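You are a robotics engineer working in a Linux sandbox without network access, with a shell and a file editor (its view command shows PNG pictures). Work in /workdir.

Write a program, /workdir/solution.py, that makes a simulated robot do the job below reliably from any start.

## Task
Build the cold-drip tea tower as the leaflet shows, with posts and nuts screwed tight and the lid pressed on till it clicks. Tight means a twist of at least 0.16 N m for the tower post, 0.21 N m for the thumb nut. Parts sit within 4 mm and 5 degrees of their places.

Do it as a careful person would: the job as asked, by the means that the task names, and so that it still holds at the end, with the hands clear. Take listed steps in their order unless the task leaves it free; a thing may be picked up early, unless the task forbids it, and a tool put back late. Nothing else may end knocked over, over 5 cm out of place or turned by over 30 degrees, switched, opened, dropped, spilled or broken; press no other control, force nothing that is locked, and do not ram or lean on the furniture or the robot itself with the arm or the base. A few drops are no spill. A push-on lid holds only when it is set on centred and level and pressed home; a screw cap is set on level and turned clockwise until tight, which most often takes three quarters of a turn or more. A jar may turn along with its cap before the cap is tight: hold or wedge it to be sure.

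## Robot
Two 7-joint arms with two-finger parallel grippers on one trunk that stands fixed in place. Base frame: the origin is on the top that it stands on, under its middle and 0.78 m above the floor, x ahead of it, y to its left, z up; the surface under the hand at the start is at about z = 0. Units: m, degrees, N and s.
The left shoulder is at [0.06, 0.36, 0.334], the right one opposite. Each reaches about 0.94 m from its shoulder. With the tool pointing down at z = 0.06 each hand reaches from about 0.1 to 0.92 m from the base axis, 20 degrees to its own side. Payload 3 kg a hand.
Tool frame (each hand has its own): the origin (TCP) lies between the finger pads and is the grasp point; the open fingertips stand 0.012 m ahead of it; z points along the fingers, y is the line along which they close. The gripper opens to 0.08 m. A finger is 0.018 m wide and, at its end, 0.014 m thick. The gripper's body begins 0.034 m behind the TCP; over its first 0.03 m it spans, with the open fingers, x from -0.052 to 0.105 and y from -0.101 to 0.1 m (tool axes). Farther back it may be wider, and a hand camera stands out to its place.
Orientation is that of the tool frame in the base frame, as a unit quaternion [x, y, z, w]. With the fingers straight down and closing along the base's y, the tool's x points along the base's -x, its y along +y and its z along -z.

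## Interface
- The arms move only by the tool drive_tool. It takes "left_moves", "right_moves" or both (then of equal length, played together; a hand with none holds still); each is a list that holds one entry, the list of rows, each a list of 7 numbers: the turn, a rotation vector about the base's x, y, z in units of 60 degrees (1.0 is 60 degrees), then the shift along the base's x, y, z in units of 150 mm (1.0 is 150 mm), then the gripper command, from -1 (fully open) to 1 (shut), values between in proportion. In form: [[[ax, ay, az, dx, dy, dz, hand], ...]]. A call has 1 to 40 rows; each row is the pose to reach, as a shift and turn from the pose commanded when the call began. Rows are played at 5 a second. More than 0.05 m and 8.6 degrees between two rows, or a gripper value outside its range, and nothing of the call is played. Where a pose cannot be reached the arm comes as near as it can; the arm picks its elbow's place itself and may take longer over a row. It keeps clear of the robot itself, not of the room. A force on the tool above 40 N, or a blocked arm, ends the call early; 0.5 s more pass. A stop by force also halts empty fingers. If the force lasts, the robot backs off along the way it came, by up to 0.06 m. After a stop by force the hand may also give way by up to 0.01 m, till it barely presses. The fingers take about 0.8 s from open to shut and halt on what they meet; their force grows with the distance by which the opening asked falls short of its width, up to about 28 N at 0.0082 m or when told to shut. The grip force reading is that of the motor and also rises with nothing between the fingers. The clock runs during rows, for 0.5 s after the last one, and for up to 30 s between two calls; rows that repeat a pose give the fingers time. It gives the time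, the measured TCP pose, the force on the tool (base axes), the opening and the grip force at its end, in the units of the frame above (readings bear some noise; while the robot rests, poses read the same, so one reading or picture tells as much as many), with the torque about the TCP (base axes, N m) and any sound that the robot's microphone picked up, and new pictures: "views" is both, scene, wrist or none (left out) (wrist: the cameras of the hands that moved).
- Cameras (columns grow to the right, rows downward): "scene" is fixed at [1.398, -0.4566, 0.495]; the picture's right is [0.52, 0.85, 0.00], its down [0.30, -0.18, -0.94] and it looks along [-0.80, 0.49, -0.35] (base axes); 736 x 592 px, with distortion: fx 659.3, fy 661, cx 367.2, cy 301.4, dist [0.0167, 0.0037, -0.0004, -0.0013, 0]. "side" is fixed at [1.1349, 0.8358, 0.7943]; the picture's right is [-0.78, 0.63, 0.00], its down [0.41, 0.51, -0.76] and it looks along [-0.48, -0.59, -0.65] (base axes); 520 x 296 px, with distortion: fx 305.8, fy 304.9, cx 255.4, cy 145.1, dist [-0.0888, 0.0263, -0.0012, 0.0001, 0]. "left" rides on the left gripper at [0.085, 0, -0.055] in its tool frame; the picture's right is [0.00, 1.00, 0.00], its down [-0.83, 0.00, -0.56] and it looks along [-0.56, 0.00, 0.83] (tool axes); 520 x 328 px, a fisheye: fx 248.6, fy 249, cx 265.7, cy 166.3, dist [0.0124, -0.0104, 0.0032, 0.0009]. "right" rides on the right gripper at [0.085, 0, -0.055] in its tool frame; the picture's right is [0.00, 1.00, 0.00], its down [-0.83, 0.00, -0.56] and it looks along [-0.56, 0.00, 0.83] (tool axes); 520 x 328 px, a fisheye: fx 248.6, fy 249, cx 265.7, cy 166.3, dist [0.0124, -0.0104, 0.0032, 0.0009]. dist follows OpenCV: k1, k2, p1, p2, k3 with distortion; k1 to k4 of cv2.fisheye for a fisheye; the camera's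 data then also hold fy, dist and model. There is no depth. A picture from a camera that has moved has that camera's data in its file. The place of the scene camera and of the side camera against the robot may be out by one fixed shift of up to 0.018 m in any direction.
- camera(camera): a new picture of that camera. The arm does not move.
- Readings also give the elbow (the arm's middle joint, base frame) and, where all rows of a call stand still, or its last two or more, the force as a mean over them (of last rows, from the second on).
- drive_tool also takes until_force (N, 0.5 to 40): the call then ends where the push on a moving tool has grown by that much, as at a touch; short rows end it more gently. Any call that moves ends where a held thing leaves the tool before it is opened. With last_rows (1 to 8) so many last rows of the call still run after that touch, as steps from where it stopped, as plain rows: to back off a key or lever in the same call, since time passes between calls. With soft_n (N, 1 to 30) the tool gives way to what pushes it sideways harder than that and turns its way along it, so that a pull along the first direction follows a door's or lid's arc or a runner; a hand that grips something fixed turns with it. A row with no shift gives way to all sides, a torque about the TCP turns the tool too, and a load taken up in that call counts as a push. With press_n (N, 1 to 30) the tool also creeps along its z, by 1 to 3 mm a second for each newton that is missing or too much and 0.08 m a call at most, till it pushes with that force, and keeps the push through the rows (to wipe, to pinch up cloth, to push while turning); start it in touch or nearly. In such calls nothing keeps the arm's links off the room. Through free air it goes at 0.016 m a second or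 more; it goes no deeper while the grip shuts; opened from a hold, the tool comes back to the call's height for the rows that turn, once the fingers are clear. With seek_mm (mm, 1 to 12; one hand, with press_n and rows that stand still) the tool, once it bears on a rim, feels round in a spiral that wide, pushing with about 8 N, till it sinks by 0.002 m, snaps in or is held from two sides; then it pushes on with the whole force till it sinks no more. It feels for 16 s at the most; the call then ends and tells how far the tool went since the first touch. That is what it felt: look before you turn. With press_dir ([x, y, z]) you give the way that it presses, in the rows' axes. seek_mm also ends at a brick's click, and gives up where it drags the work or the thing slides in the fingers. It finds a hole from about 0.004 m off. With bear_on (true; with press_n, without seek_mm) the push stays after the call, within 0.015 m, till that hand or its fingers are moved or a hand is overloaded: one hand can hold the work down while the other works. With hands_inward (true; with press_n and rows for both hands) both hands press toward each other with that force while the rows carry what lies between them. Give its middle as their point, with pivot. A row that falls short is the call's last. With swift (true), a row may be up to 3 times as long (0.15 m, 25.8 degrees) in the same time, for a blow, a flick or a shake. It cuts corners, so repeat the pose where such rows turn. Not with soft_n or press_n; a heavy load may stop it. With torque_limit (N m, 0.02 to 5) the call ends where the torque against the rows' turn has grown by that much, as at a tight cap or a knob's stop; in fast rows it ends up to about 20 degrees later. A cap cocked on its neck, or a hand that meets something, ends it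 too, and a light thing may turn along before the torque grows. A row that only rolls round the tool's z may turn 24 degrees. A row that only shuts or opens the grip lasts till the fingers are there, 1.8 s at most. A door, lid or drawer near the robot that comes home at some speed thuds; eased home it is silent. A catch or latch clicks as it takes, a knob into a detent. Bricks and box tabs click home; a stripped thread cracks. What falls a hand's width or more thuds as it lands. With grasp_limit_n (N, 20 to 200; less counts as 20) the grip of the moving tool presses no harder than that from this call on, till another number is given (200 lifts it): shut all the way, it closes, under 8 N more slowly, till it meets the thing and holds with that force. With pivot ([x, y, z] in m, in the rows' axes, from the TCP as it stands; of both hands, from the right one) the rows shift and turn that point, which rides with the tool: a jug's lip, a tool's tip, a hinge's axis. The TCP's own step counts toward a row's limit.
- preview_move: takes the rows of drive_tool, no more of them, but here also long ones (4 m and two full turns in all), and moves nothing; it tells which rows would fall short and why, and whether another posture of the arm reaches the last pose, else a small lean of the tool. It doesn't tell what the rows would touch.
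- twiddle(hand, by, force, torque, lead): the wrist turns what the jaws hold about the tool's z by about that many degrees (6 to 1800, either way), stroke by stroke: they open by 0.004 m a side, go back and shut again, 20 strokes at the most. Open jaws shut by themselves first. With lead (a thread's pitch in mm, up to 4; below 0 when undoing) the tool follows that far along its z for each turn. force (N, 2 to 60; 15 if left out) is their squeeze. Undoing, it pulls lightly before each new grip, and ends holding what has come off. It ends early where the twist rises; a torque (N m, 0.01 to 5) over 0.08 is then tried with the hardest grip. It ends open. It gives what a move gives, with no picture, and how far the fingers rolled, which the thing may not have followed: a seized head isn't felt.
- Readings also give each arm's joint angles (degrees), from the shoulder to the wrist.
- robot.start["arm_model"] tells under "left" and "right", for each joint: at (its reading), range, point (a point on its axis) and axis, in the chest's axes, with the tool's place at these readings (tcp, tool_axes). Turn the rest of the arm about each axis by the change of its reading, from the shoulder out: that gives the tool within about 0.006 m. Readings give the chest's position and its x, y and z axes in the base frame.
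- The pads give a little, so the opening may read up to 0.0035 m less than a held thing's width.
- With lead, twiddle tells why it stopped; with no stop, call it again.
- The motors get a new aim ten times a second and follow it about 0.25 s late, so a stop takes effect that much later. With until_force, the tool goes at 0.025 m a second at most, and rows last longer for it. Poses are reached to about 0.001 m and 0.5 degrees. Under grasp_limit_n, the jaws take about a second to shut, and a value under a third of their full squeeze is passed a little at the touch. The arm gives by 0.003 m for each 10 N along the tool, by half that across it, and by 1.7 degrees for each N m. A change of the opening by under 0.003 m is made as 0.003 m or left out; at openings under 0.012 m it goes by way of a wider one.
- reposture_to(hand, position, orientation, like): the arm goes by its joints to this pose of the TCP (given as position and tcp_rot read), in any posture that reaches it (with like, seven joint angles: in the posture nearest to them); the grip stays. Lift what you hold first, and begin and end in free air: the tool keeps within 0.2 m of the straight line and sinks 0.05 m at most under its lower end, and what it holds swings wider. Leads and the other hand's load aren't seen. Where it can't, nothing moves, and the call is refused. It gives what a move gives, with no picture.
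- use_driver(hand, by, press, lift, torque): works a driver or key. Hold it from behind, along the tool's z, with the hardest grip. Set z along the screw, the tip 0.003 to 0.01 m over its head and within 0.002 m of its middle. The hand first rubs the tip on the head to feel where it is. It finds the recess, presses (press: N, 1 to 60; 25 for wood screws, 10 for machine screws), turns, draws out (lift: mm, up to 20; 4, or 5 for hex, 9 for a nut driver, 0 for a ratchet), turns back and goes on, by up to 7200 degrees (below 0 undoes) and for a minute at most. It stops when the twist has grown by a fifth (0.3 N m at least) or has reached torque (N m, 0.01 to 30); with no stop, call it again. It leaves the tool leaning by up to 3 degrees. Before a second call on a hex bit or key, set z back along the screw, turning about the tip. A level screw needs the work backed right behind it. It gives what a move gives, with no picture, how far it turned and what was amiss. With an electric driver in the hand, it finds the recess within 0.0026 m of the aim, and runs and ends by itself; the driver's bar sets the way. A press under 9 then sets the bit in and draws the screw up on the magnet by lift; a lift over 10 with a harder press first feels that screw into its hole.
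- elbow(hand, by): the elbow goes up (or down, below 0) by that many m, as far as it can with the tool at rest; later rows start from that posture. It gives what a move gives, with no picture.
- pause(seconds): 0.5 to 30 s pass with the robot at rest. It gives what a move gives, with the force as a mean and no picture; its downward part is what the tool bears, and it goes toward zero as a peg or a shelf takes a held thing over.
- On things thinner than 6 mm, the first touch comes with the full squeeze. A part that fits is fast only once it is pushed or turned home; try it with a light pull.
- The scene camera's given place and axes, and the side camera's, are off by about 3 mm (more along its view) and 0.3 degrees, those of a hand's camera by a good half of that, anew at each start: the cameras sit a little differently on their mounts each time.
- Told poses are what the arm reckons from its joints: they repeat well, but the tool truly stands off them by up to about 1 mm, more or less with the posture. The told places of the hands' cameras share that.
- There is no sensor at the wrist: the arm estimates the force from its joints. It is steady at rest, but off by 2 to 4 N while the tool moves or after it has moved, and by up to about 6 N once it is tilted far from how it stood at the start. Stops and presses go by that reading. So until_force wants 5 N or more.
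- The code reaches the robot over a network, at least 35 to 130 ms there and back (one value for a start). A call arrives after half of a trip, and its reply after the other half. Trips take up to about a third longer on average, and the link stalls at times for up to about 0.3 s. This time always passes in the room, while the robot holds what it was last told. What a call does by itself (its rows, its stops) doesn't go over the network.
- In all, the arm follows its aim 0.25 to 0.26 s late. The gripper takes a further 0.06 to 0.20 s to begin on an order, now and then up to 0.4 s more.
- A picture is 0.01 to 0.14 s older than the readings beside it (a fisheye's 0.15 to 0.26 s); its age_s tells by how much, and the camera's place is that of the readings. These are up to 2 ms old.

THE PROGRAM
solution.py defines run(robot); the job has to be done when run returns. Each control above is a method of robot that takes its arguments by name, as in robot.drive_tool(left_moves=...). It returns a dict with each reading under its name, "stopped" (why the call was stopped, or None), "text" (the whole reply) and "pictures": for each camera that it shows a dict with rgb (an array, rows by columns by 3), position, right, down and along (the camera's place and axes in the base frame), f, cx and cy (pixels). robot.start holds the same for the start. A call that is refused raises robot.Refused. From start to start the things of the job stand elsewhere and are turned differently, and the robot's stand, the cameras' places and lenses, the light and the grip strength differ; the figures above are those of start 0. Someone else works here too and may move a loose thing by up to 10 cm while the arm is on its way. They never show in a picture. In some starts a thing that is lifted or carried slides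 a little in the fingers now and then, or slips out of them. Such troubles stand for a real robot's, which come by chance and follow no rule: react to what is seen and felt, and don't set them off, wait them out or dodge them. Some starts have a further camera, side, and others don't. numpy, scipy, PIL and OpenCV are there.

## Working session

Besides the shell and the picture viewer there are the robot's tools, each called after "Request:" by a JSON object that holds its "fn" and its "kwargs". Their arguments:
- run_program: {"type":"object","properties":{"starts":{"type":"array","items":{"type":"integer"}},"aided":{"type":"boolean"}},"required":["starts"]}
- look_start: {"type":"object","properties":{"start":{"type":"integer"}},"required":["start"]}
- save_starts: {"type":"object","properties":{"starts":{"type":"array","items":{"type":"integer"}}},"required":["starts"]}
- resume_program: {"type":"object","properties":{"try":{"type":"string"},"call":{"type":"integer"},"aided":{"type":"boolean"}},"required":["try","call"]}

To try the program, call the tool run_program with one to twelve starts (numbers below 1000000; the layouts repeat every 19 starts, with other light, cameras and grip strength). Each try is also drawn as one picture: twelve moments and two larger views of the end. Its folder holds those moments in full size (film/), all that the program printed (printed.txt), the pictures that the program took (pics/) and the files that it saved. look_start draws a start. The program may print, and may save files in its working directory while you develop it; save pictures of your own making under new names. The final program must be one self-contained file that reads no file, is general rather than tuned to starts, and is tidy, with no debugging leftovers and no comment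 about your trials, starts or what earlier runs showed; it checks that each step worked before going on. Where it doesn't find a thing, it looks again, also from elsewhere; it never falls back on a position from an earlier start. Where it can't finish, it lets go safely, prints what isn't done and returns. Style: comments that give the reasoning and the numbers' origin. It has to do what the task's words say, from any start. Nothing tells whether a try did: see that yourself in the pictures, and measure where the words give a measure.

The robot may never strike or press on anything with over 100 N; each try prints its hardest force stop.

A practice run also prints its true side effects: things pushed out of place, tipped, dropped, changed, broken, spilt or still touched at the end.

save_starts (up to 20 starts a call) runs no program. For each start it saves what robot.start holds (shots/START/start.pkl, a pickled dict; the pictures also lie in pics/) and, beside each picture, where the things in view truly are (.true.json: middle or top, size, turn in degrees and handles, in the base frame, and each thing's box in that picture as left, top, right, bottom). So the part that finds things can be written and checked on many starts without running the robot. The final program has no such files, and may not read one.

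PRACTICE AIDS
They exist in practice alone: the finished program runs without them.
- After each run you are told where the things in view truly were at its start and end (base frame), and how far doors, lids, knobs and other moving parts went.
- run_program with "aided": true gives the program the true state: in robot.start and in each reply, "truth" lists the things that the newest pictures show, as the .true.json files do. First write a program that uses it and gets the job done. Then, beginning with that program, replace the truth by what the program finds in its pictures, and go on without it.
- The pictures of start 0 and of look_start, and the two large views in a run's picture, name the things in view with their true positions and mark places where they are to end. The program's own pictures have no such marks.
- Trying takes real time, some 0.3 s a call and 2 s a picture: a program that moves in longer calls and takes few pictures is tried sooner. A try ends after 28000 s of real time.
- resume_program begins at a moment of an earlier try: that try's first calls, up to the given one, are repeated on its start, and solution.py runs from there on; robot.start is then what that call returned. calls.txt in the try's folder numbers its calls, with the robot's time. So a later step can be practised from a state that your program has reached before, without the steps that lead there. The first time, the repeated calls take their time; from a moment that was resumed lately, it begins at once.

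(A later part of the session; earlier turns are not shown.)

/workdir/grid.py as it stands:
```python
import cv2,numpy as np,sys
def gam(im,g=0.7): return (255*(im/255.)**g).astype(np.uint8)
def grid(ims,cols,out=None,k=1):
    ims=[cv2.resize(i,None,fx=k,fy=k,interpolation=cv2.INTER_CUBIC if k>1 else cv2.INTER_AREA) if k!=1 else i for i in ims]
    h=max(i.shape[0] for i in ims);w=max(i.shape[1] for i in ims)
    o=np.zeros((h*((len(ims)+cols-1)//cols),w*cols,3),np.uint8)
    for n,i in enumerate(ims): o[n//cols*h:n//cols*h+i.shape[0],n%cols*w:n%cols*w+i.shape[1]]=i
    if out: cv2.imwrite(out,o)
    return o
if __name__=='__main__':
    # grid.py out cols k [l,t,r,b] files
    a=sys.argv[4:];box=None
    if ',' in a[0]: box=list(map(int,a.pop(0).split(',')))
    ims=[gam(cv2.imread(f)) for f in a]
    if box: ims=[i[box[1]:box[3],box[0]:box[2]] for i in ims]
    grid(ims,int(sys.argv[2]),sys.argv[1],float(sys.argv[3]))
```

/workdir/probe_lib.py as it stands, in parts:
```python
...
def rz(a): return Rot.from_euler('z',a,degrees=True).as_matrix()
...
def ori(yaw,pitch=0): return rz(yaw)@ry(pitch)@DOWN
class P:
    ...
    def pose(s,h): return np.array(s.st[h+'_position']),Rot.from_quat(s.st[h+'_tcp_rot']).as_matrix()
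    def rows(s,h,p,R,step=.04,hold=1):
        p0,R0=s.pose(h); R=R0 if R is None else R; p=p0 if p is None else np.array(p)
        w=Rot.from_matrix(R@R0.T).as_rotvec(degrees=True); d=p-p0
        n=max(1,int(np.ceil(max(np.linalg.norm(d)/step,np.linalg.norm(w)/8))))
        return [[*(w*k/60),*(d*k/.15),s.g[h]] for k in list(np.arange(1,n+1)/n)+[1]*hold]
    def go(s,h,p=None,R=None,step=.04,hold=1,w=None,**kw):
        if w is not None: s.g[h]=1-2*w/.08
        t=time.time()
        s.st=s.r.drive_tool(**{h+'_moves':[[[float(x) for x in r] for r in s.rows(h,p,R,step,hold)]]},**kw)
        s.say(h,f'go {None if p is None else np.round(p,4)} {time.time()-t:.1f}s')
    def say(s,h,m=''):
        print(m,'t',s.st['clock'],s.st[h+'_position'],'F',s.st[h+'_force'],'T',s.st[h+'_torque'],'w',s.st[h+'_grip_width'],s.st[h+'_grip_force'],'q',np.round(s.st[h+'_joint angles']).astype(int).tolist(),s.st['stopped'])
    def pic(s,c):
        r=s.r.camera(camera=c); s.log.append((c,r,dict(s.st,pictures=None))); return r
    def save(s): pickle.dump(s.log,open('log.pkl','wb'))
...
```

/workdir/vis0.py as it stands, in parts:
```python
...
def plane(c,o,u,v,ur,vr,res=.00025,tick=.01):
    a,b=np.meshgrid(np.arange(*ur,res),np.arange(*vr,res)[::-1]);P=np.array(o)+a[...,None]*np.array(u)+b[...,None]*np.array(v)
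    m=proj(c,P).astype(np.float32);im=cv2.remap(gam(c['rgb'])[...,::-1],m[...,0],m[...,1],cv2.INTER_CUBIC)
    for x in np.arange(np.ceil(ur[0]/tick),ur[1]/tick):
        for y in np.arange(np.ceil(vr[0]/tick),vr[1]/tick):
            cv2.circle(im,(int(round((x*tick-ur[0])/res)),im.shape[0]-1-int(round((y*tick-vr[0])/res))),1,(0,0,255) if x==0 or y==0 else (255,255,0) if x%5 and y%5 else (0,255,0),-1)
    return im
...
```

Request:
{"fn": "run_program", "kwargs": {"starts": [11,15], "aided": true}}

```text
start 11: the program ran to its end; ended at 273 s after 147 calls; force stops 0; side effects: none; picture: runs/004_start11/film.png
truly, at the start (base frame, m): tower base middle [0.528, 0.136, 0.017], turned 84.0 degrees; pale shelf middle [0.629, 0.423, 0.017], turned -106.0 degrees; dark shelf middle [0.494, 0.489, 0.014], turned -79.0 degrees; tea carafe middle [0.597, -0.104, 0.031], turned 109.0 degrees; steel funnel middle [0.553, -0.224, 0.014], turned 107.0 degrees; leaf chamber middle [0.445, -0.187, 0.048], turned 92.0 degrees; filter stone middle [0.625, -0.367, 0.019], turned 147.0 degrees; drip spreader middle [0.661, -0.244, 0.009], turned 127.0 degrees; water tank middle [0.393, 0.006, 0.052], turned -173.0 degrees; tower post middle [0.448, -0.312, 0.115], turned 92.0 degrees; thumb nut middle [0.527, -0.134, 0.008], turned -79.0 degrees; tower post middle [0.447, -0.257, 0.115], turned 92.0 degrees; thumb nut middle [0.658, 0.217, 0.008], turned 131.0 degrees; tank lid middle [0.654, 0.001, 0.016], turned 45.0 degrees; shelf rest middle [0.55, 0.37, 0.006], turned 90.0 degrees; linen napkin middle [0.594, -0.552, 0.016], its own corners [[0.579, -0.573, 0.001], [0.607, -0.482, 0.001], [0.553, -0.459, 0.024], [0.545, -0.682, 0.002]],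 30% lying open
truly, at the end (base frame, m): tower base middle [0.528, 0.136, 0.017], turned 84.0 degrees; pale shelf middle [0.629, 0.423, 0.017], turned -106.0 degrees; dark shelf middle [0.494, 0.489, 0.014], turned -79.0 degrees; tea carafe middle [0.598, -0.104, 0.031], turned 108.0 degrees; steel funnel middle [0.553, -0.224, 0.014], turned 107.0 degrees; leaf chamber middle [0.445, -0.186, 0.048], turned 91.0 degrees; filter stone middle [0.625, -0.366, 0.019], turned 147.0 degrees; drip spreader middle [0.662, -0.244, 0.009], turned 126.0 degrees; water tank middle [0.393, 0.005, 0.052], turned -173.0 degrees; tower post middle [0.448, -0.312, 0.115], turned 92.0 degrees; thumb nut middle [0.527, -0.134, 0.008], turned -79.0 degrees; tower post middle [0.447, -0.257, 0.115], turned 92.0 degrees; thumb nut middle [0.658, 0.217, 0.008], turned 131.0 degrees; tank lid middle [0.654, 0.001, 0.016], turned 46.0 degrees; leaflet middle [0.283, -0.325, 0.133], turned 90.0 degrees; parts block middle [0.445, -0.202, 0.017], turned 92.0 degrees

start 15: the program ran to its end; ended at 43 s after 24 calls; force stops 0; side effects: none; picture: runs/004_start15/film.png
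truly, at the start (base frame, m): tower base middle [0.533, 0.096, 0.017], turned 100.0 degrees; pale shelf middle [0.69, 0.439, 0.014], turned -77.0 degrees; dark shelf middle [0.561, 0.45, 0.017], turned 107.0 degrees; tea carafe middle [0.618, -0.115, 0.031], turned 87.0 degrees; steel funnel middle [0.634, -0.207, 0.014], turned -101.0 degrees; leaf chamber middle [0.495, -0.179, 0.048], turned 88.0 degrees; filter stone middle [0.496, -0.422, 0.019], turned 176.0 degrees; drip spreader middle [0.636, -0.34, 0.009], turned 133.0 degrees; water tank middle [0.499, -0.089, 0.06], turned 88.0 degrees; tower post middle [0.49, -0.304, 0.115], turned 88.0 degrees; thumb nut middle [0.734, 0.266, 0.008], turned 135.0 degrees; tower post middle [0.492, -0.249, 0.115], turned 88.0 degrees; thumb nut middle [0.606, 0.273, 0.008], turned 85.0 degrees; tank lid middle [0.769, -0.173, 0.016], turned 82.0 degrees; parts block middle [0.494, -0.194, 0.017], turned 88.0 degrees; leaflet middle [0.283, -0.322, 0.133], turned 102.0 degrees
truly, at the end (base frame, m): tower base middle [0.533, 0.096, 0.017], turned 100.0 degrees; pale shelf middle [0.69, 0.439, 0.014], turned -77.0 degrees; dark shelf middle [0.561, 0.45, 0.017], turned 107.0 degrees; tea carafe middle [0.618, -0.115, 0.031], turned 87.0 degrees; steel funnel middle [0.634, -0.207, 0.014], turned -101.0 degrees; leaf chamber middle [0.495, -0.179, 0.048], turned 88.0 degrees; filter stone middle [0.496, -0.422, 0.019], turned 176.0 degrees; drip spreader middle [0.636, -0.34, 0.009], turned 133.0 degrees; water tank middle [0.499, -0.089, 0.06], turned 88.0 degrees; tower post middle [0.49, -0.304, 0.115], turned 88.0 degrees; thumb nut middle [0.734, 0.266, 0.008], turned 135.0 degrees; tower post middle [0.553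, 0.199, 0.131], turned 93.0 degrees; thumb nut middle [0.606, 0.273, 0.008], turned 85.0 degrees; tank lid middle [0.769, -0.173, 0.016], turned 82.0 degrees; shelf rest middle [0.6, 0.37, 0.006], turned 90.0 degrees; teapot lid middle [0.297, 0.181, 0.116], turned 150.0 degrees
```

```bash
cd /workdir; tail -n 14 runs/004_start15/log.txt | cut -c1-700; grep -A0 -E "^[a-z ]+ \[|go None" runs/004_start11/log.txt | grep -v "^go \[" | grep -v "w 0.08" | sed 's/T \[[^]]*\]//; s/ q .*//'
```

```text
go [ 0.5141 -0.2455  0.36  ] 0.6s t 1.2 [0.514, -0.2456, 0.3602] F [-0.4, 0.3, 0.4] T [-0.05, -0.04, -0.08] w 0.08 0.1 q [8, -15, 5, 131, 2, 64, 13] None
go [0.5  0.5  0.36] 1.3s t 4.3 [0.4999, 0.5002, 0.3598] F [0.4, -0.2, -0.1] T [0.14, -0.04, 0.11] w 0.08 0.0 q [-5, -16, -12, 132, -4, 64, -15] None
go [ 0.492 -0.249  0.26 ] 1.1s t 6.8 [0.4919, -0.2488, 0.2597] F [-1.4, -0.9, -0.4] T [0.12, -0.26, 0.16] w 0.08 0.1 q [15, -12, 0, 143, 0, 48, -46] None
go [ 0.492 -0.249  0.197] 0.9s t 8.8 [0.4918, -0.2494, 0.1973] F [-0.2, -0.1, 0.8] T [0.02, -0.15, 0.14] w 0.08 0.1 q [15, -5, 0, 147, 0, 38, -46] None
go None 1.5s t 10.8 [0.4918, -0.2494, 0.1974] F [-0.3, -0.1, 0.8] T [0.04, -0.15, 0.15] w 0.0135 20.6 q [15, -5, 0, 147, 0, 38, -46] None
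go [ 0.492 -0.249  0.34 ] 1.4s t 12.6 [0.4916, -0.2491, 0.3395] F [-1.4, -1.8, -1.6] T [0.19, -0.23, 0.08] w 0.0135 20.0 q [14, -18, 0, 137, 0, 61, -46] None
go [0.5191 0.1748 0.34  ] 2.5s t 15.6 [0.52, 0.1752, 0.3396] F [-2.3, -0.8, -1.8] T [-0.01, -0.43, 0.07] w 0.0135 20.1 q [36, 30, 18, 76, -9, 75, -6] None
go [0.5191 0.1748 0.25  ] 1.2s t 17.2 [0.5192, 0.1742, 0.2507] F [-1.1, -0.7, -1.2] T [0.04, -0.18, 0.14] w 0.0135 20.0 q [36, 33, 17, 85, -10, 64, -5] None
go [0.5191 0.1748 0.231 ] 0.9s t 18.4 [0.5193, 0.1753, 0.2312] F [-1.6, -0.2, -2.5] T [0.0, -0.17, 0.1] w 0.0135 20.2 q [36, 34, 17, 86, -11, 62, -5] None
go [0.5191 0.2294 0.1301] 3.8s t 22.8 [0.5189, 0.2331, 0.132] F [0.4, 1.8, 0.4] T [-0.17, -0.03, 0.23] w 0.08 0.1 q [111, -41, -106, 141, -47, 35, -48] None
{'stopped': None, 'clock': 40.1, 'right_position': [0.5194, 0.176, 0.2258], 'right_tcp_rot': [-0.497, 0.868, 0.003, 0.004], 'right_force': [0.1, -5.0, 5.6], 'right_mean force': [-0.11, -2.04, 5.41], 'right_torque': [0.24, -0.02, -0.07], 'right_grip_width': 0.0135, 'right_grip_force': 20.4, 'right_joint angles': [39.9, 33.8, 11.8, 86.8, -7.3, 59.6, -6.2], 'right_elbow': [0.2349, -0.1912, 0.552], 'right hand out of reach, approached as far as the arm can': "row 5 (row 5: the arm would meet the robot's body; short by 0.0 m and 0.0 degrees)", "right joints allow a turn about the tool's z of": [10.0, 0.0], 'the right tool went since the first touch': [-0.0001, 0.0008, -0.0018]}
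{'stopped': 'the wrist has no room to roll', 'clock': 41.0, 'right_position': [0.5195, 0.176, 0.2258], 'right_tcp_rot': [-0.497, 0.868, 0.004, 0.004], 'right_force': [0.2, -5.0, 5.6], 'right_torque': [0.26, 0.01, -0.07], 'right_grip_width': 0.0135, 'right_grip_force': 19.5, 'right_joint angles': [39.9, 33.8, 11.8, 86.8, -7.3, 59.6, -6.2], 'right_elbow': [0.2349, -0.1912, 0.552], 'fingers rolled': 0.0, 'strokes': 0}
{'stopped': 'the wrist has no room to roll', 'clock': 42.0, 'right_position': [0.5195, 0.176, 0.2258], 'right_tcp_rot': [-0.497, 0.868, 0.004, 0.004], 'right_force': [0.2, -4.9, 5.4], 'right_torque': [0.28, -0.01, -0.08], 'right_grip_width': 0.0135, 'right_grip_force': 19.7, 'right_joint angles': [39.9, 33.8, 11.8, 86.8, -7.3, 59.6, -6.2], 'right_elbow': [0.2349, -0.1912, 0.552], 'fingers rolled': 0.0, 'strokes': 0}
go [0.5195 0.176  0.3058] 0.9s t 43.3 [0.5189, 0.1752, 0.2223] F [-0.3, -4.9, 0.8] T [0.49, -0.06, -0.06] w 0.0395 0.0 q [40, 34, 12, 87, -7, 59, -6] None
drip spreader [0.661, -0.244, 0.009]
go None 1.2s t 14.0 [0.6607, -0.244, 0.014] F [1.4, 0.8, -0.2]  w 0.0524 33.3
filter stone [0.625, -0.367, 0.019]
go None 1.0s t 44.1 [0.6253, -0.3665, 0.0361] F [0.8, -0.5, -0.6]  w 0.0109 32.8
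go None 0.8s t 61.2 [0.6254, -0.3663, 0.0358] F [0.0, -0.3, -0.1]  w 0.0796 0.0
steel funnel [0.553, -0.224, 0.014]
go None 1.8s t 77.5 [0.5591, -0.2224, 0.0619] F [-0.2, 0.1, -1.6]  w 0.0 25.3
go None 1.3s t 102.6 [0.5588, -0.223, 0.0615] F [-0.4, 0.3, 0.4]  w 0.0796 0.1
tea carafe [0.597, -0.104, 0.031]
go None 1.4s t 119.5 [0.5969, -0.1042, 0.0544] F [-1.3, 0.1, 0.7]  w 0.0547 33.2
go None 0.8s t 138.5 [0.5974, -0.1043, 0.0539] F [-0.7, -0.9, 0.4]  w 0.0797 0.0
leaf chamber [0.445, -0.187, 0.048]
go None 1.3s t 151.2 [0.4455, -0.187, 0.0722] F [1.0, -0.4, 0.0]  w 0.0527 32.7
go None 1.3s t 171.9 [0.4445, -0.1861, 0.0721] F [-1.0, -0.3, 0.7]  w 0.0797 0.0
water tank [0.393, 0.006, 0.052]
go None 1.0s t 183.3 [0.3926, 0.0066, 0.0896] F [-0.9, -0.6, -0.8]  w 0.0585 33.2
tank lid [0.654, 0.001, 0.016]
go None 1.0s t 218.2 [0.6545, 0.0006, 0.0302] F [0.6, -1.0, -1.7]  w 0.0168 32.9
go None 0.9s t 238.7 [0.6539, 0.0009, 0.0303] F [-0.6, -0.5, -1.4]  w 0.0796 0.0
tower post [0.448, -0.312, 0.115]
go None 1.5s t 249.4 [0.4486, -0.3117, 0.2373] F [0.3, -1.0, 1.8]  w 0.0 25.7
```

```bash
cd /workdir; (grep -A5 "^steel" runs/004_start11/log.txt; grep -A4 "^tower" runs/004_start11/log.txt) | sed 's/T \[[^]]*\]//' | cut -c1-220
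cat > t.py <<'E'
from vis0 import *
L=pickle.load(open('runs/004_start11/log.pkl','rb'))
S=[l for l in L if l[0]=='scene'];ims=[]
for i,z in [(0,.014),(1,.036),(3,.0544),(4,.0602),(5,.0896),(6,.0302)]:
    c=S[i][1]['pictures']['scene'];p=np.array(S[i][2]['right_position'])-[0,0,z]
    d=p-c['position'];u=np.cross(d,[0,0,1]);u/=np.linalg.norm(u)
    ims.append(plane(c,p,u,[0,0,1],(-.04,.04),(-.02,.12),res=.00025)); print(d)
grid(ims,6,'v/a.png')
E
python3 t.py
```

```text
steel funnel [0.553, -0.224, 0.014]
go [ 0.5888 -0.2954  0.3601] 1.8s t 67.1 [0.5892, -0.2955, 0.3606] F [-1.0, -0.7, -0.8]  w 0.0796 0.1 q [5, -4, 2, 119, 0, 65, -90] None
go [ 0.553 -0.224  0.36 ] 1.5s t 70.5 [0.5535, -0.2244, 0.3598] F [-0.8, -0.5, -0.8]  w 0.0796 0.0 q [13, -7, 2, 123, 0, 64, -180] None
go [ 0.553 -0.224  0.084] 1.4s t 72.8 [0.5528, -0.2242, 0.084] F [-0.6, -0.4, 0.0]  w 0.0796 0.0 q [15, 20, 0, 135, 0, 26, -180] None
go [ 0.553 -0.224  0.024] 1.2s t 74.9 [0.5591, -0.2225, 0.0617] F [-1.0, -1.2, -0.5]  w 0.0796 0.1 q [15, 24, 1, 134, 0, 22, -180] stopped in row 4 (right hand): the arm was blocked (hand on something outside); the comma
go None 1.8s t 77.5 [0.5591, -0.2224, 0.0619] F [-0.2, 0.1, -1.6]  w 0.0 25.3 q [15, 24, 1, 134, 0, 22, -180] None
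tower post [0.448, -0.312, 0.115]
go [ 0.448 -0.312  0.36 ] 1.2s t 244.0 [0.4483, -0.3118, 0.3599] F [-0.9, -1.6, -1.7]  w 0.0796 0.1 q [-74, -72, 57, 138, 54, 96, -40] None
go [ 0.448 -0.312  0.257] 0.7s t 245.6 [0.4475, -0.312, 0.2573] F [-0.6, -1.4, -0.3]  w 0.0796 0.1 q [-72, -74, 70, 147, 65, 87, -42] None
go [ 0.448 -0.312  0.197] 1.0s t 247.4 [0.4487, -0.3118, 0.2371] F [0.1, -0.1, 0.4]  w 0.0796 0.0 q [-72, -74, 73, 148, 67, 85, -42] stopped in row 3 (right hand): the force on the tool changed by as much as was asked; t
go None 1.5s t 249.4 [0.4486, -0.3117, 0.2373] F [0.3, -1.0, 1.8]  w 0.0 25.7 q [-72, -74, 73, 148, 67, 85, -41] None
[-0.0425  0.2158 -0.0144]
[-0.0417  0.216  -0.0162]
[-0.0424  0.2165 -0.055 ]
[-0.0422  0.2163 -0.0401]
[-0.0419  0.2169 -0.0597]
[-0.0589  0.2577 -0.0225]
```

View /workdir/v/a.png

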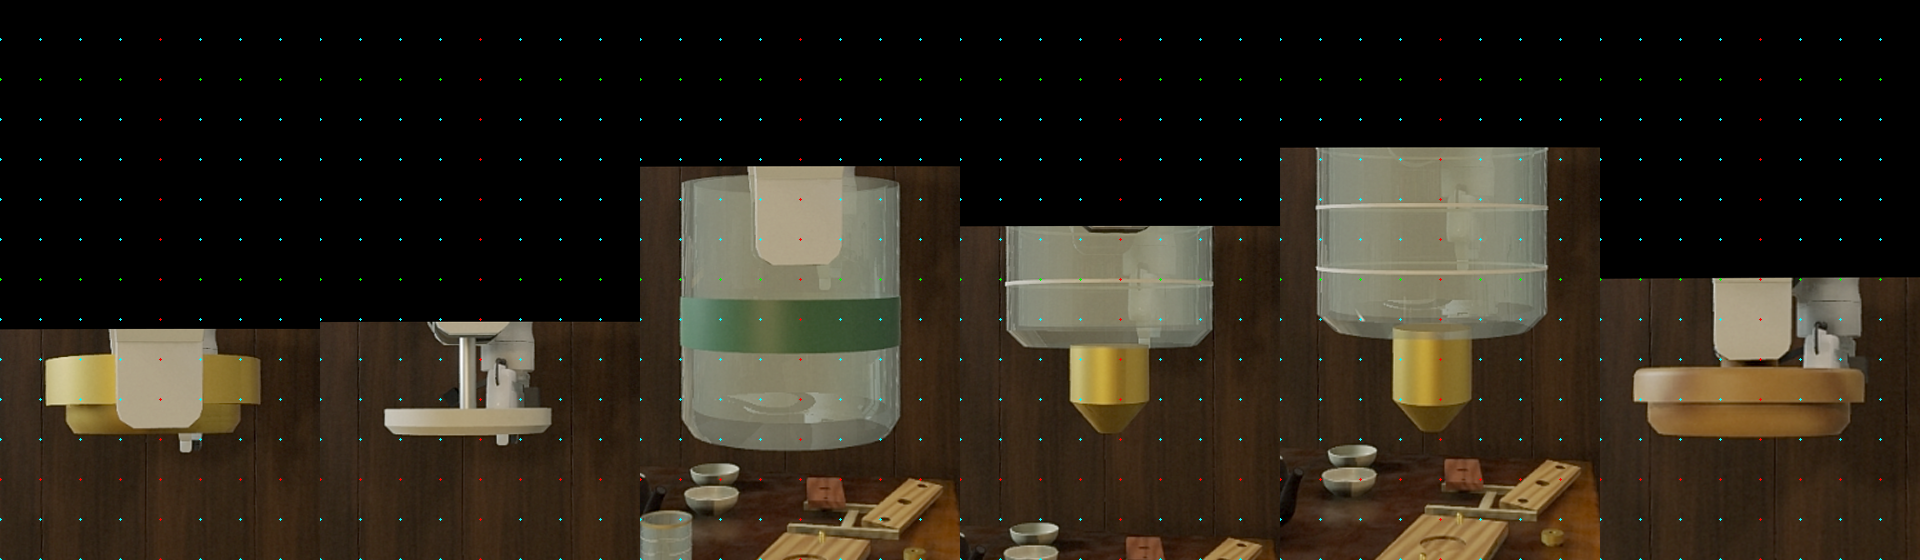

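```bash
cd /workdir
cat runs/004_start15/calls.txt | tail -12 | tr '\n' ';'
cat probe_lib.py > solution.py; cat >> solution.py <<'E'
def run(robot):
    import sys; sys.stdout=open('log.txt','w',buffering=1)
    b=P(robot); h='right'
    def show(r,h='right'): 
        b.st=r; print({k.replace(h,''):v for k,v in r.items() if k not in('text','truth','pictures') and not k.startswith(('left' if h=='right' else 'right','chest')) and 'elbow' not in k})
    def tr(): print([(t['centre'],t['yaw'],t['tilt'],t['foot_top_z']) for t in b.pic('left')['truth'] if t['name'] in('tower post','tower base') and t['centre'][1]>0])
    show(robot.reposture_to(hand='left',position=[.52,.40,.15],orientation=Rot.from_matrix(ori(-90,-20)).as_quat().tolist(),like=[0,0,0,130,0,50,-90]),'left'); tr()
    show(robot.drive_tool(right_moves=[[[0,0,0,0,0,0,1]]*5],press_n=8,seek_mm=4)); tr()
    show(robot.twiddle(hand=h,by=180,force=30,torque=.2,lead=2)); tr()
    show(robot.twiddle(hand=h,by=1080,force=30,torque=.2,lead=2)); tr()
    show(robot.twiddle(hand=h,by=720,force=30,torque=.25,lead=2)); tr()
    b.go(h,w=0,hold=2)
    for i in range(8):
        b.st=robot.drive_tool(right_moves=[[[0,0,-3/60,0,0,0,1]]*3]); b.say(h)
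    tr()
    b.go(h,w=.04); b.go(h,b.pose(h)[0]+[0,0,.08])
    b.save()
E
```

```text
13 17.2 s camera;14 18.4 s drive_tool;15 18.4 s camera;16 22.8 s drive_tool;17 22.8 s camera;18 40.1 s drive_tool;19 40.2 s camera;20 41.0 s twiddle;21 41.1 s camera;22 42.0 s twiddle;23 42.0 s camera;24 43.3 s drive_tool;
```

Request:
{"fn": "resume_program", "kwargs": {"try": "004_start15", "call": 15, "aided": true}}

```text
start 15: the program ran to its end; ended at 179 s after 22 calls; force stops 0; side effects: none; picture: runs/005_start15/film.png
truly, at the start (base frame, m): tower base middle [0.533, 0.096, 0.017], turned 100.0 degrees; pale shelf middle [0.69, 0.439, 0.014], turned -77.0 degrees; dark shelf middle [0.561, 0.45, 0.017], turned 107.0 degrees; tea carafe middle [0.618, -0.115, 0.031], turned 87.0 degrees; steel funnel middle [0.634, -0.207, 0.014], turned -101.0 degrees; leaf chamber middle [0.495, -0.179, 0.048], turned 88.0 degrees; filter stone middle [0.496, -0.422, 0.019], turned 176.0 degrees; drip spreader middle [0.636, -0.34, 0.009], turned 133.0 degrees; water tank middle [0.499, -0.089, 0.06], turned 88.0 degrees; tower post middle [0.49, -0.304, 0.115], turned 88.0 degrees; thumb nut middle [0.734, 0.266, 0.008], turned 135.0 degrees; tower post middle [0.492, -0.249, 0.115], turned 88.0 degrees; thumb nut middle [0.606, 0.273, 0.008], turned 85.0 degrees; tank lid middle [0.769, -0.173, 0.016], turned 82.0 degrees; parts block middle [0.494, -0.194, 0.017], turned 88.0 degrees; leaflet middle [0.283, -0.322, 0.133], turned 102.0 degrees
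truly, at the end (base frame, m): tower base middle [0.492, 0.125, 0.017], turned 68.0 degrees; pale shelf middle [0.69, 0.439, 0.014], turned -77.0 degrees; dark shelf middle [0.561, 0.45, 0.017], turned 107.0 degrees; tea carafe middle [0.618, -0.115, 0.031], turned 87.0 degrees; steel funnel middle [0.634, -0.207, 0.014], turned -101.0 degrees; leaf chamber middle [0.495, -0.179, 0.048], turned 88.0 degrees; filter stone middle [0.496, -0.422, 0.019], turned 176.0 degrees; drip spreader middle [0.636, -0.34, 0.009], turned 133.0 degrees; water tank middle [0.499, -0.089, 0.06], turned 88.0 degrees; tower post middle [0.49, -0.304, 0.115], turned 88.0 degrees; thumb nut middle [0.734, 0.266, 0.008], turned 135.0 degrees; tower post middle [0.523, 0.199, 0.131], turned 70.0 degrees; thumb nut middle [0.606, 0.273, 0.008], turned 85.0 degrees; tank lid middle [0.769, -0.173, 0.016], turned 82.0 degrees; shelf rest middle [0.6, 0.37, 0.006], turned 90.0 degrees; tasting bowl middle [0.38, 0.39, 0.015], turned 90.0 degrees
```

```bash
cd /workdir; cat runs/005*/log.txt | cut -c1-600;  python3 grid.py v/a.png 3 2 110,20,410,300 $(ls runs/005*/pics/*left.png | tail -6)
```

```text
{'stopped': None, 'clock': 21.7, '_position': [0.5201, 0.3999, 0.1503], '_tcp_rot': [0.695, 0.697, -0.123, 0.123], '_force': [-1.0, 0.2, 0.6], '_torque': [-0.04, -0.06, 0.22], '_grip_width': 0.08, '_grip_force': 0.0, '_joint angles': [-22.2, 6.1, 12.8, 141.3, 29.5, 39.8, -123.3]}
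[([0.533, 0.096, 0.017], 100.0, 0, [0.0, 0.034]), ([0.52, 0.176, 0.148], 88.0, 0, [0.038, 0.259])]
{'stopped': None, 'clock': 37.7, '_position': [0.5185, 0.186, 0.218], '_tcp_rot': [-0.506, 0.862, 0.0, 0.002], '_force': [-2.6, -5.8, 6.9], '_mean force': [-1.93, 1.42, 5.7], '_torque': [-0.12, -0.28, 0.03], '_grip_width': 0.0133, '_grip_force': 19.5, '_joint angles': [36.9, 36.5, 16.8, 84.4, -11.5, 60.6, -4.6], " joints allow a turn about the tool's z of": [130.0, -220.0], 'the  tool went since the first touch': [-0.0008, 0.0112, -0.0011]}
[([0.516, 0.102, 0.019], 88.0, 1, [0.0, 0.039]), ([0.519, 0.185, 0.136], 76.0, 1, [0.025, 0.247])]
{'stopped': None, 'clock': 54.4, '_position': [0.5199, 0.1934, 0.2173], '_tcp_rot': [-0.507, 0.862, 0.003, -0.003], '_force': [-3.3, -0.7, -0.7], '_mean force': [-3.88, -0.84, -0.42], '_torque': [0.13, -0.35, 0.04], '_grip_width': 0.0223, '_grip_force': 0.0, '_joint angles': [37.2, 38.2, 17.1, 81.6, -11.4, 62.2, -4.7], 'fingers rolled': 180.0, 'strokes': 3}
[([0.492, 0.123, 0.017], 70.0, 0, [0.0, 0.034]), ([0.519, 0.198, 0.135], -104.0, 0, [0.025, 0.246])]
{'stopped': None, 'clock': 114.5, '_position': [0.5217, 0.1983, 0.2125], '_tcp_rot': [0.419, 0.908, 0.005, -0.004], '_force': [-0.1, 0.6, -0.4], '_mean force': [-0.24, 0.49, -0.31], '_torque': [-0.03, -0.12, 0.05], '_grip_width': 0.0223, '_grip_force': 0.1, '_joint angles': [51.4, 37.9, -1.4, 81.1, 1.6, 60.6, 99.1], 'fingers rolled': 1010.0, 'strokes': 7}
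[([0.493, 0.123, 0.017], 69.0, 0, [0.0, 0.034]), ([0.522, 0.198, 0.132], -34.0, 0, [0.021, 0.242])]
{'stopped': None, 'clock': 165.7, '_position': [0.5229, 0.198, 0.2104], '_tcp_rot': [0.421, 0.907, 0.001, -0.002], '_force': [-0.9, -0.5, -2.1], '_mean force': [-1.08, -0.69, -2.1], '_torque': [-0.01, -0.21, 0.11], '_grip_width': 0.0226, '_grip_force': 0.2, '_joint angles': [51.4, 38.3, -1.6, 80.5, 1.5, 61.1, 99.3], 'fingers rolled': 720.0, 'strokes': 5}
[([0.493, 0.123, 0.017], 68.0, 0, [0.0, 0.034]), ([0.522, 0.198, 0.131], 70.0, 0, [0.02, 0.241])]
go None 1.0s t 167.3 [0.5227, 0.1979, 0.2104] F [-1.8, -1.2, -2.1] T [0.0, -0.21, 0.1] w 0.0135 19.8 q [51, 38, -2, 81, 2, 61, 99] None
 t 168.5 [0.5227, 0.1978, 0.2104] F [-1.3, -0.2, -1.6] T [-0.05, -0.17, 0.16] w 0.0135 19.8 q [52, 38, -2, 81, 2, 61, 102] None
 t 169.6 [0.5228, 0.1977, 0.2104] F [-1.6, -0.5, -1.0] T [-0.1, -0.22, 0.11] w 0.0135 20.2 q [52, 38, -3, 81, 2, 61, 105] None
 t 170.8 [0.5229, 0.1975, 0.2104] F [-0.9, -0.9, 0.1] T [-0.03, -0.12, 0.19] w 0.0134 19.8 q [52, 38, -3, 81, 3, 61, 108] None
 t 171.9 [0.5229, 0.1976, 0.2104] F [-0.9, 0.8, 0.5] T [-0.17, -0.05, 0.14] w 0.0133 20.5 q [53, 38, -4, 81, 3, 61, 110] None
 t 173.1 [0.5229, 0.1976, 0.2104] F [-0.7, 0.5, -0.2] T [-0.1, -0.06, 0.19] w 0.0133 20.1 q [53, 38, -4, 81, 3, 61, 113] None
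 t 174.2 [0.5231, 0.1977, 0.2104] F [-2.7, -2.6, -0.2] T [0.03, -0.09, 0.23] w 0.0133 20.2 q [54, 38, -5, 80, 4, 61, 116] None
 t 175.4 [0.523, 0.1975, 0.2104] F [-1.3, -1.0, -0.6] T [-0.02, -0.16, 0.19] w 0.0133 20.3 q [54, 38, -5, 81, 4, 61, 119] None
 t 176.5 [0.523, 0.1975, 0.2104] F [-3.0, -2.8, -1.0] T [0.07, -0.13, 0.09] w 0.0135 20.3 q [60, 39, -14, 80, 10, 62, 118] None
[([0.492, 0.125, 0.017], 68.0, 0, [0.0, 0.034]), ([0.523, 0.199, 0.131], 70.0, 0, [0.02, 0.241])]
go None 0.7s t 177.9 [0.5236, 0.1982, 0.2106] F [-0.5, -0.5, -2.1] T [0.05, -0.19, 0.04] w 0.0405 0.1 q [60, 39, -14, 80, 10, 62, 119] None
go [0.5236 0.1982 0.2906] 0.6s t 179.3 [0.523, 0.1979, 0.2901] F [-0.5, 0.4, -0.6] T [0.0, -0.11, 0.0] w 0.0405 0.0 q [62, 36, -17, 75, 11, 71, 119] None
```

```bash
cd /workdir
cat runs/005_start15/calls.txt | tr '\n' ';'
cat probe_lib.py > solution.py; cat >> solution.py <<'E'
def run(robot):
    import sys; sys.stdout=open('log.txt','w',buffering=1)
    b=P(robot); h='right'
    print([l for l in robot.start['text'].split('\n') if not l.startswith(('left_','right_','chest'))])
    def tr(): print([(t['centre'],t['yaw'],t['tilt'],t['foot_top_z']) for t in b.pic('left')['truth'] if t['name'] in('tower post','tower base') and t['centre'][1]>0])
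    def steps(a,n):
        o=[]
        for i in range(n):
            b.st=robot.drive_tool(right_moves=[[[0,0,a/60,0,0,0,b.g[h]]]*2]); v=[b.st['right_torque'][2]]+[robot.pause(seconds=.5)['right_torque'][2] for k in range(3)]
            o.append(round(float(np.mean(v)),3))
        print(a,b.st['right_grip_width'],b.st['right_grip_force'],o,v,b.st['right_joint angles'][6])
    def back(a):
        p,R=b.pose(h); b.go(h,w=.03); b.go(h,p,rz(a)@R)
    back(120); steps(4,4); steps(-4,6); b.go(h,w=0,hold=2); steps(-2,10); tr(); b.go(h,w=.03); steps(-4,4)
    b.go(h,b.pose(h)[0]-[0,0,.003]); steps(-4,4); b.go(h,w=0,hold=2,grasp_limit_n=200); steps(-2,10); tr()
    print(robot.pause(seconds=1)['text'])
    b.go(h,w=.03); steps(4,5); b.go(h,w=0,hold=2); steps(2,10); tr(); steps(4,10); tr(); steps(-4,10); steps(-2,15); tr()
    b.go(h,w=.04); b.go(h,b.pose(h)[0]+[0,0,.08])
    b.save()
E
```

```text
1 1.2 s drive_tool;2 4.3 s drive_tool;3 6.8 s drive_tool;4 6.9 s camera;5 8.8 s drive_tool;6 8.9 s camera;7 10.8 s drive_tool;8 10.9 s camera;9 12.6 s drive_tool;10 12.7 s camera;11 15.6 s drive_tool;12 17.2 s drive_tool;13 17.2 s camera;14 18.4 s drive_tool;15 18.4 s camera;16 21.7 s reposture_to;17 21.8 s camera;18 37.7 s drive_tool;19 37.8 s camera;20 54.4 s twiddle;21 54.4 s camera;22 114.5 s twiddle;23 114.6 s camera;24 165.7 s twiddle;25 165.8 s camera;26 167.3 s drive_tool;27 168.5 s drive_tool;28 169.6 s drive_tool;29 170.8 s drive_tool;30 171.9 s drive_tool;31 173.1 s drive_tool;32 174.2 s drive_tool;33 175.4 s drive_tool;34 176.5 s drive_tool;35 176.6 s camera;36 177.9 s drive_tool;37 179.3 s drive_tool;
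```

View /workdir/v/a.png

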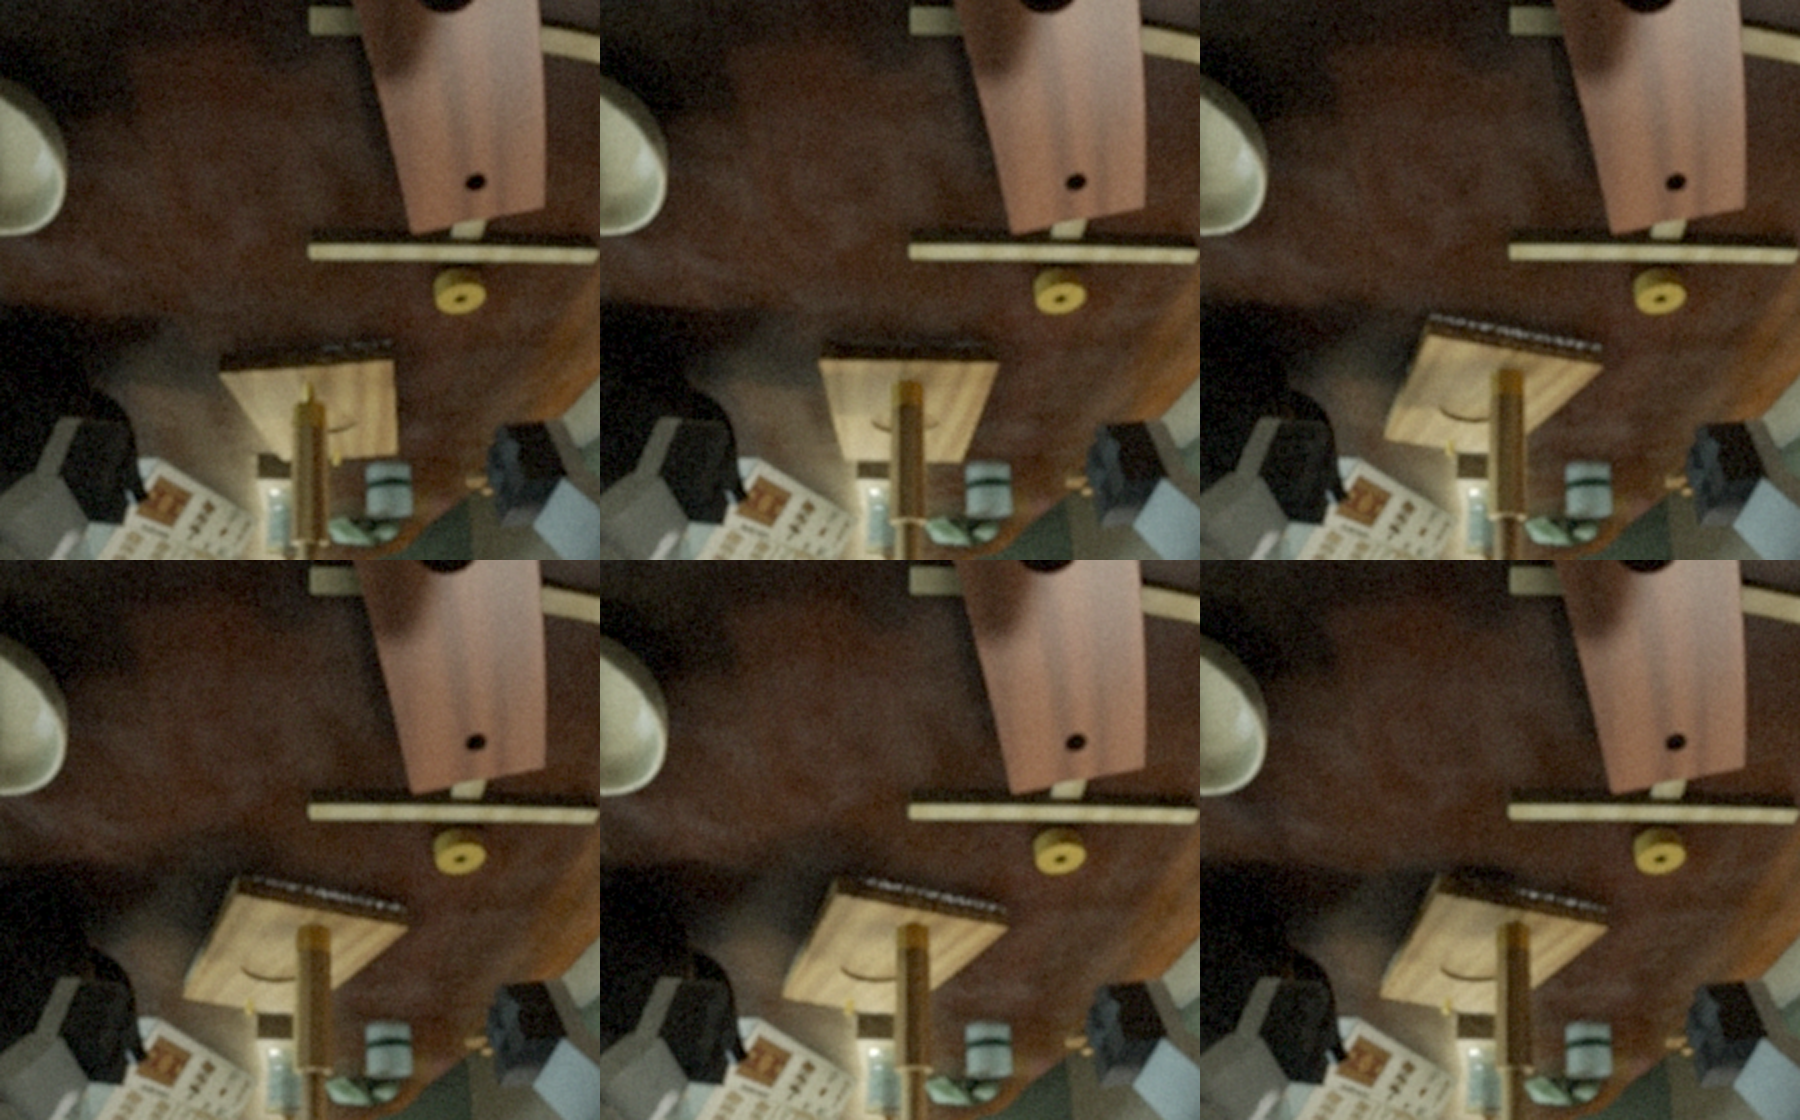

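Request:
{"fn": "resume_program", "kwargs": {"try": "005_start15", "call": 24, "aided": true}}

```text
start 15: the program ran to its end; ended at 542 s after 368 calls; force stops 0; side effects: none; picture: runs/006_start15/film.png
truly, at the start (base frame, m): tower base middle [0.533, 0.096, 0.017], turned 100.0 degrees; pale shelf middle [0.69, 0.439, 0.014], turned -77.0 degrees; dark shelf middle [0.561, 0.45, 0.017], turned 107.0 degrees; tea carafe middle [0.618, -0.115, 0.031], turned 87.0 degrees; steel funnel middle [0.634, -0.207, 0.014], turned -101.0 degrees; leaf chamber middle [0.495, -0.179, 0.048], turned 88.0 degrees; filter stone middle [0.496, -0.422, 0.019], turned 176.0 degrees; drip spreader middle [0.636, -0.34, 0.009], turned 133.0 degrees; water tank middle [0.499, -0.089, 0.06], turned 88.0 degrees; tower post middle [0.49, -0.304, 0.115], turned 88.0 degrees; thumb nut middle [0.734, 0.266, 0.008], turned 135.0 degrees; tower post middle [0.492, -0.249, 0.115], turned 88.0 degrees; thumb nut middle [0.606, 0.273, 0.008], turned 85.0 degrees; tank lid middle [0.769, -0.173, 0.016], turned 82.0 degrees; parts block middle [0.494, -0.194, 0.017], turned 88.0 degrees; leaflet middle [0.283, -0.322, 0.133], turned 102.0 degrees
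truly, at the end (base frame, m): tower base middle [0.493, 0.124, 0.017], turned 68.0 degrees; pale shelf middle [0.69, 0.439, 0.014], turned -77.0 degrees; dark shelf middle [0.561, 0.45, 0.017], turned 107.0 degrees; tea carafe middle [0.618, -0.115, 0.031], turned 87.0 degrees; steel funnel middle [0.634, -0.207, 0.014], turned -101.0 degrees; leaf chamber middle [0.495, -0.179, 0.048], turned 88.0 degrees; filter stone middle [0.496, -0.422, 0.019], turned 176.0 degrees; drip spreader middle [0.636, -0.34, 0.009], turned 133.0 degrees; water tank middle [0.499, -0.089, 0.06], turned 88.0 degrees; tower post middle [0.49, -0.304, 0.115], turned 88.0 degrees; thumb nut middle [0.734, 0.266, 0.008], turned 135.0 degrees; tower post middle [0.523, 0.198, 0.131], turned 68.0 degrees; thumb nut middle [0.606, 0.273, 0.008], turned 85.0 degrees; tank lid middle [0.769, -0.173, 0.016], turned 82.0 degrees; shelf rest middle [0.6, 0.37, 0.006], turned 90.0 degrees; tasting bowl middle [0.38, 0.39, 0.015], turned 90.0 degrees
```

```bash
cd /workdir; cat runs/006*/log.txt | grep -v -E "^(go|left|chest)" | cut -c1-400
```

```text
['clock: 165.7', 'fingers rolled: 720.0', 'strokes: 5']
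4 0.0296 0.1 [0.128, 0.193, 0.148, 0.135] [0.13, 0.13, 0.14, 0.14] -27.6
-4 0.0296 0.1 [0.098, 0.015, 0.035, 0.1, 0.065, 0.038] [0.03, 0.04, 0.04, 0.04] -5.5
-2 0.0135 19.7 [0.037, 0.015, 0.087, 0.085, 0.15, 0.152, 0.16, 0.115, 0.115, 0.057] [0.06, 0.06, 0.05, 0.06] 13.2
[([0.493, 0.124, 0.017], 68.0, 0, [0.0, 0.034]), ([0.523, 0.198, 0.131], 70.0, 0, [0.02, 0.241])]
-4 0.0295 0.0 [0.078, 0.073, 0.09, 0.082] [0.08, 0.08, 0.08, 0.09] 28.0
-4 0.0295 0.1 [0.068, 0.005, 0.007, 0.018] [0.02, 0.02, 0.01, 0.02] 43.2
-2 0.0135 20.1 [0.075, 0.09, 0.04, 0.062, 0.065, 0.02, 0.04, 0.138, 0.18, 0.2] [0.22, 0.2, 0.19, 0.19] 61.4
[([0.493, 0.124, 0.017], 68.0, 0, [0.0, 0.034]), ([0.523, 0.198, 0.131], 69.0, 0, [0.02, 0.241])]
clock: 332.5
right_position: [0.5233, 0.198, 0.2074]
right_tcp_rot: [0.083, 0.997, 0.0, -0.003]
right_force: [0.8, 1.3, 0.0]
right_mean force: [0.71, 1.36, 0.05]
right_torque: [-0.26, -0.01, 0.19]
right_grip_width: 0.0135
right_grip_force: 19.8
right_joint angles: [46.3, 38.9, 5.2, 80.2, -3.4, 61.2, 61.5]
right_elbow: [0.2361, -0.1648, 0.5279]
4 0.0305 0.1 [0.1, 0.075, 0.147, 0.145, 0.23] [0.23, 0.23, 0.23, 0.23] 43.2
2 0.0136 20.3 [0.185, 0.195, 0.148, 0.088, 0.14, 0.138, 0.06, -0.02, 0.015, -0.013] [-0.04, -0.01, 0.0, 0.0] 24.7
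[([0.493, 0.124, 0.017], 68.0, 0, [0.0, 0.034]), ([0.523, 0.198, 0.131], 69.0, 0, [0.02, 0.241])]
4 0.0138 19.8 [0.055, -0.02, 0.003, -0.022, 0.035, -0.033, -0.095, -0.143, -0.035, -0.03] [-0.05, -0.03, -0.02, -0.02] -12.6
[([0.493, 0.124, 0.017], 68.0, 0, [0.0, 0.034]), ([0.523, 0.198, 0.131], 69.0, 0, [0.02, 0.241])]
-4 0.0136 20.4 [0.053, 0.035, -0.013, -0.02, 0.115, 0.163, 0.16, 0.033, -0.022, -0.028] [0.0, -0.02, -0.04, -0.05] 24.3
-2 0.0136 20.3 [-0.037, 0.02, -0.005, 0.12, 0.117, 0.13, 0.133, 0.117, 0.092, 0.107, 0.12, 0.102, 0.122, 0.115, 0.095] [0.14, 0.09, 0.08, 0.07] 52.4
[([0.493, 0.124, 0.017], 68.0, 0, [0.0, 0.034]), ([0.523, 0.198, 0.131], 68.0, 0, [0.02, 0.241])]
```

```bash
cd /workdir
cat probe_lib.py > solution.py; cat >> solution.py <<'E'
def run(robot):
    import sys; sys.stdout=open('log.txt','w',buffering=1)
    b=P(robot); h='right'
    def tr(): print([(t['centre'],t['yaw'],t['tilt'],t['foot_top_z']) for t in b.pic('scene')['truth'] if t['name'] in('tower post','tower base') and t['centre'][1]>0])
    def steps(row,n):
        for i in range(n):
            b.st=r=robot.drive_tool(**{h+'_moves':[[[*(np.array(row[:3])/60).tolist(),*(np.array(row[3:])/150).tolist(),b.g[h]]]*3]})
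            print(row,r[h+'_position'],r.get(h+'_mean force'),r[h+'_torque'],r[h+'_grip_width'],r.get('sound',''),r['stopped'] or '')
    b.g[h]=.4; steps([0,0,0,0,0,10],1); b.go(h,w=0,hold=2); steps([0]*6,1); steps([0,0,0,0,0,-2],6); b.go(h,w=.025); steps([0]*6,1); b.go(h,w=0,hold=2)
    steps([0,0,0,0,0,2],4); tr(); steps([0,0,0,0,0,-8],1)
    b.go(h,w=.04); b.go(h,b.pose(h)[0]+[0,0,.12]); b.go(h,[.55,-.3,.35])
    t=[t for t in b.pic('scene')['truth'] if t['name']=='tower post' and t['centre'][1]>0][0]; p=np.array(t['centre']); p[2]=.09
    h='left'; R=ori(68-180,-55); z=R[:,2]
    b.go(h,p-.15*z,R); b.pic(h); b.go(h,p-.05*z,R,w=.05); b.pic(h); b.go(h,p,R,until_force=8); b.pic(h); steps([0]*6,1); b.go(h,w=0,hold=2); steps([0]*6,1); tr()
    for i in range(7): steps([0,0,-3,0,0,0],1); tr()
    b.g[h]=0; steps([0]*6,1); tr()
    b.go(h,p-.1*z)
    b.save()
E
```

```text
(no output)
```

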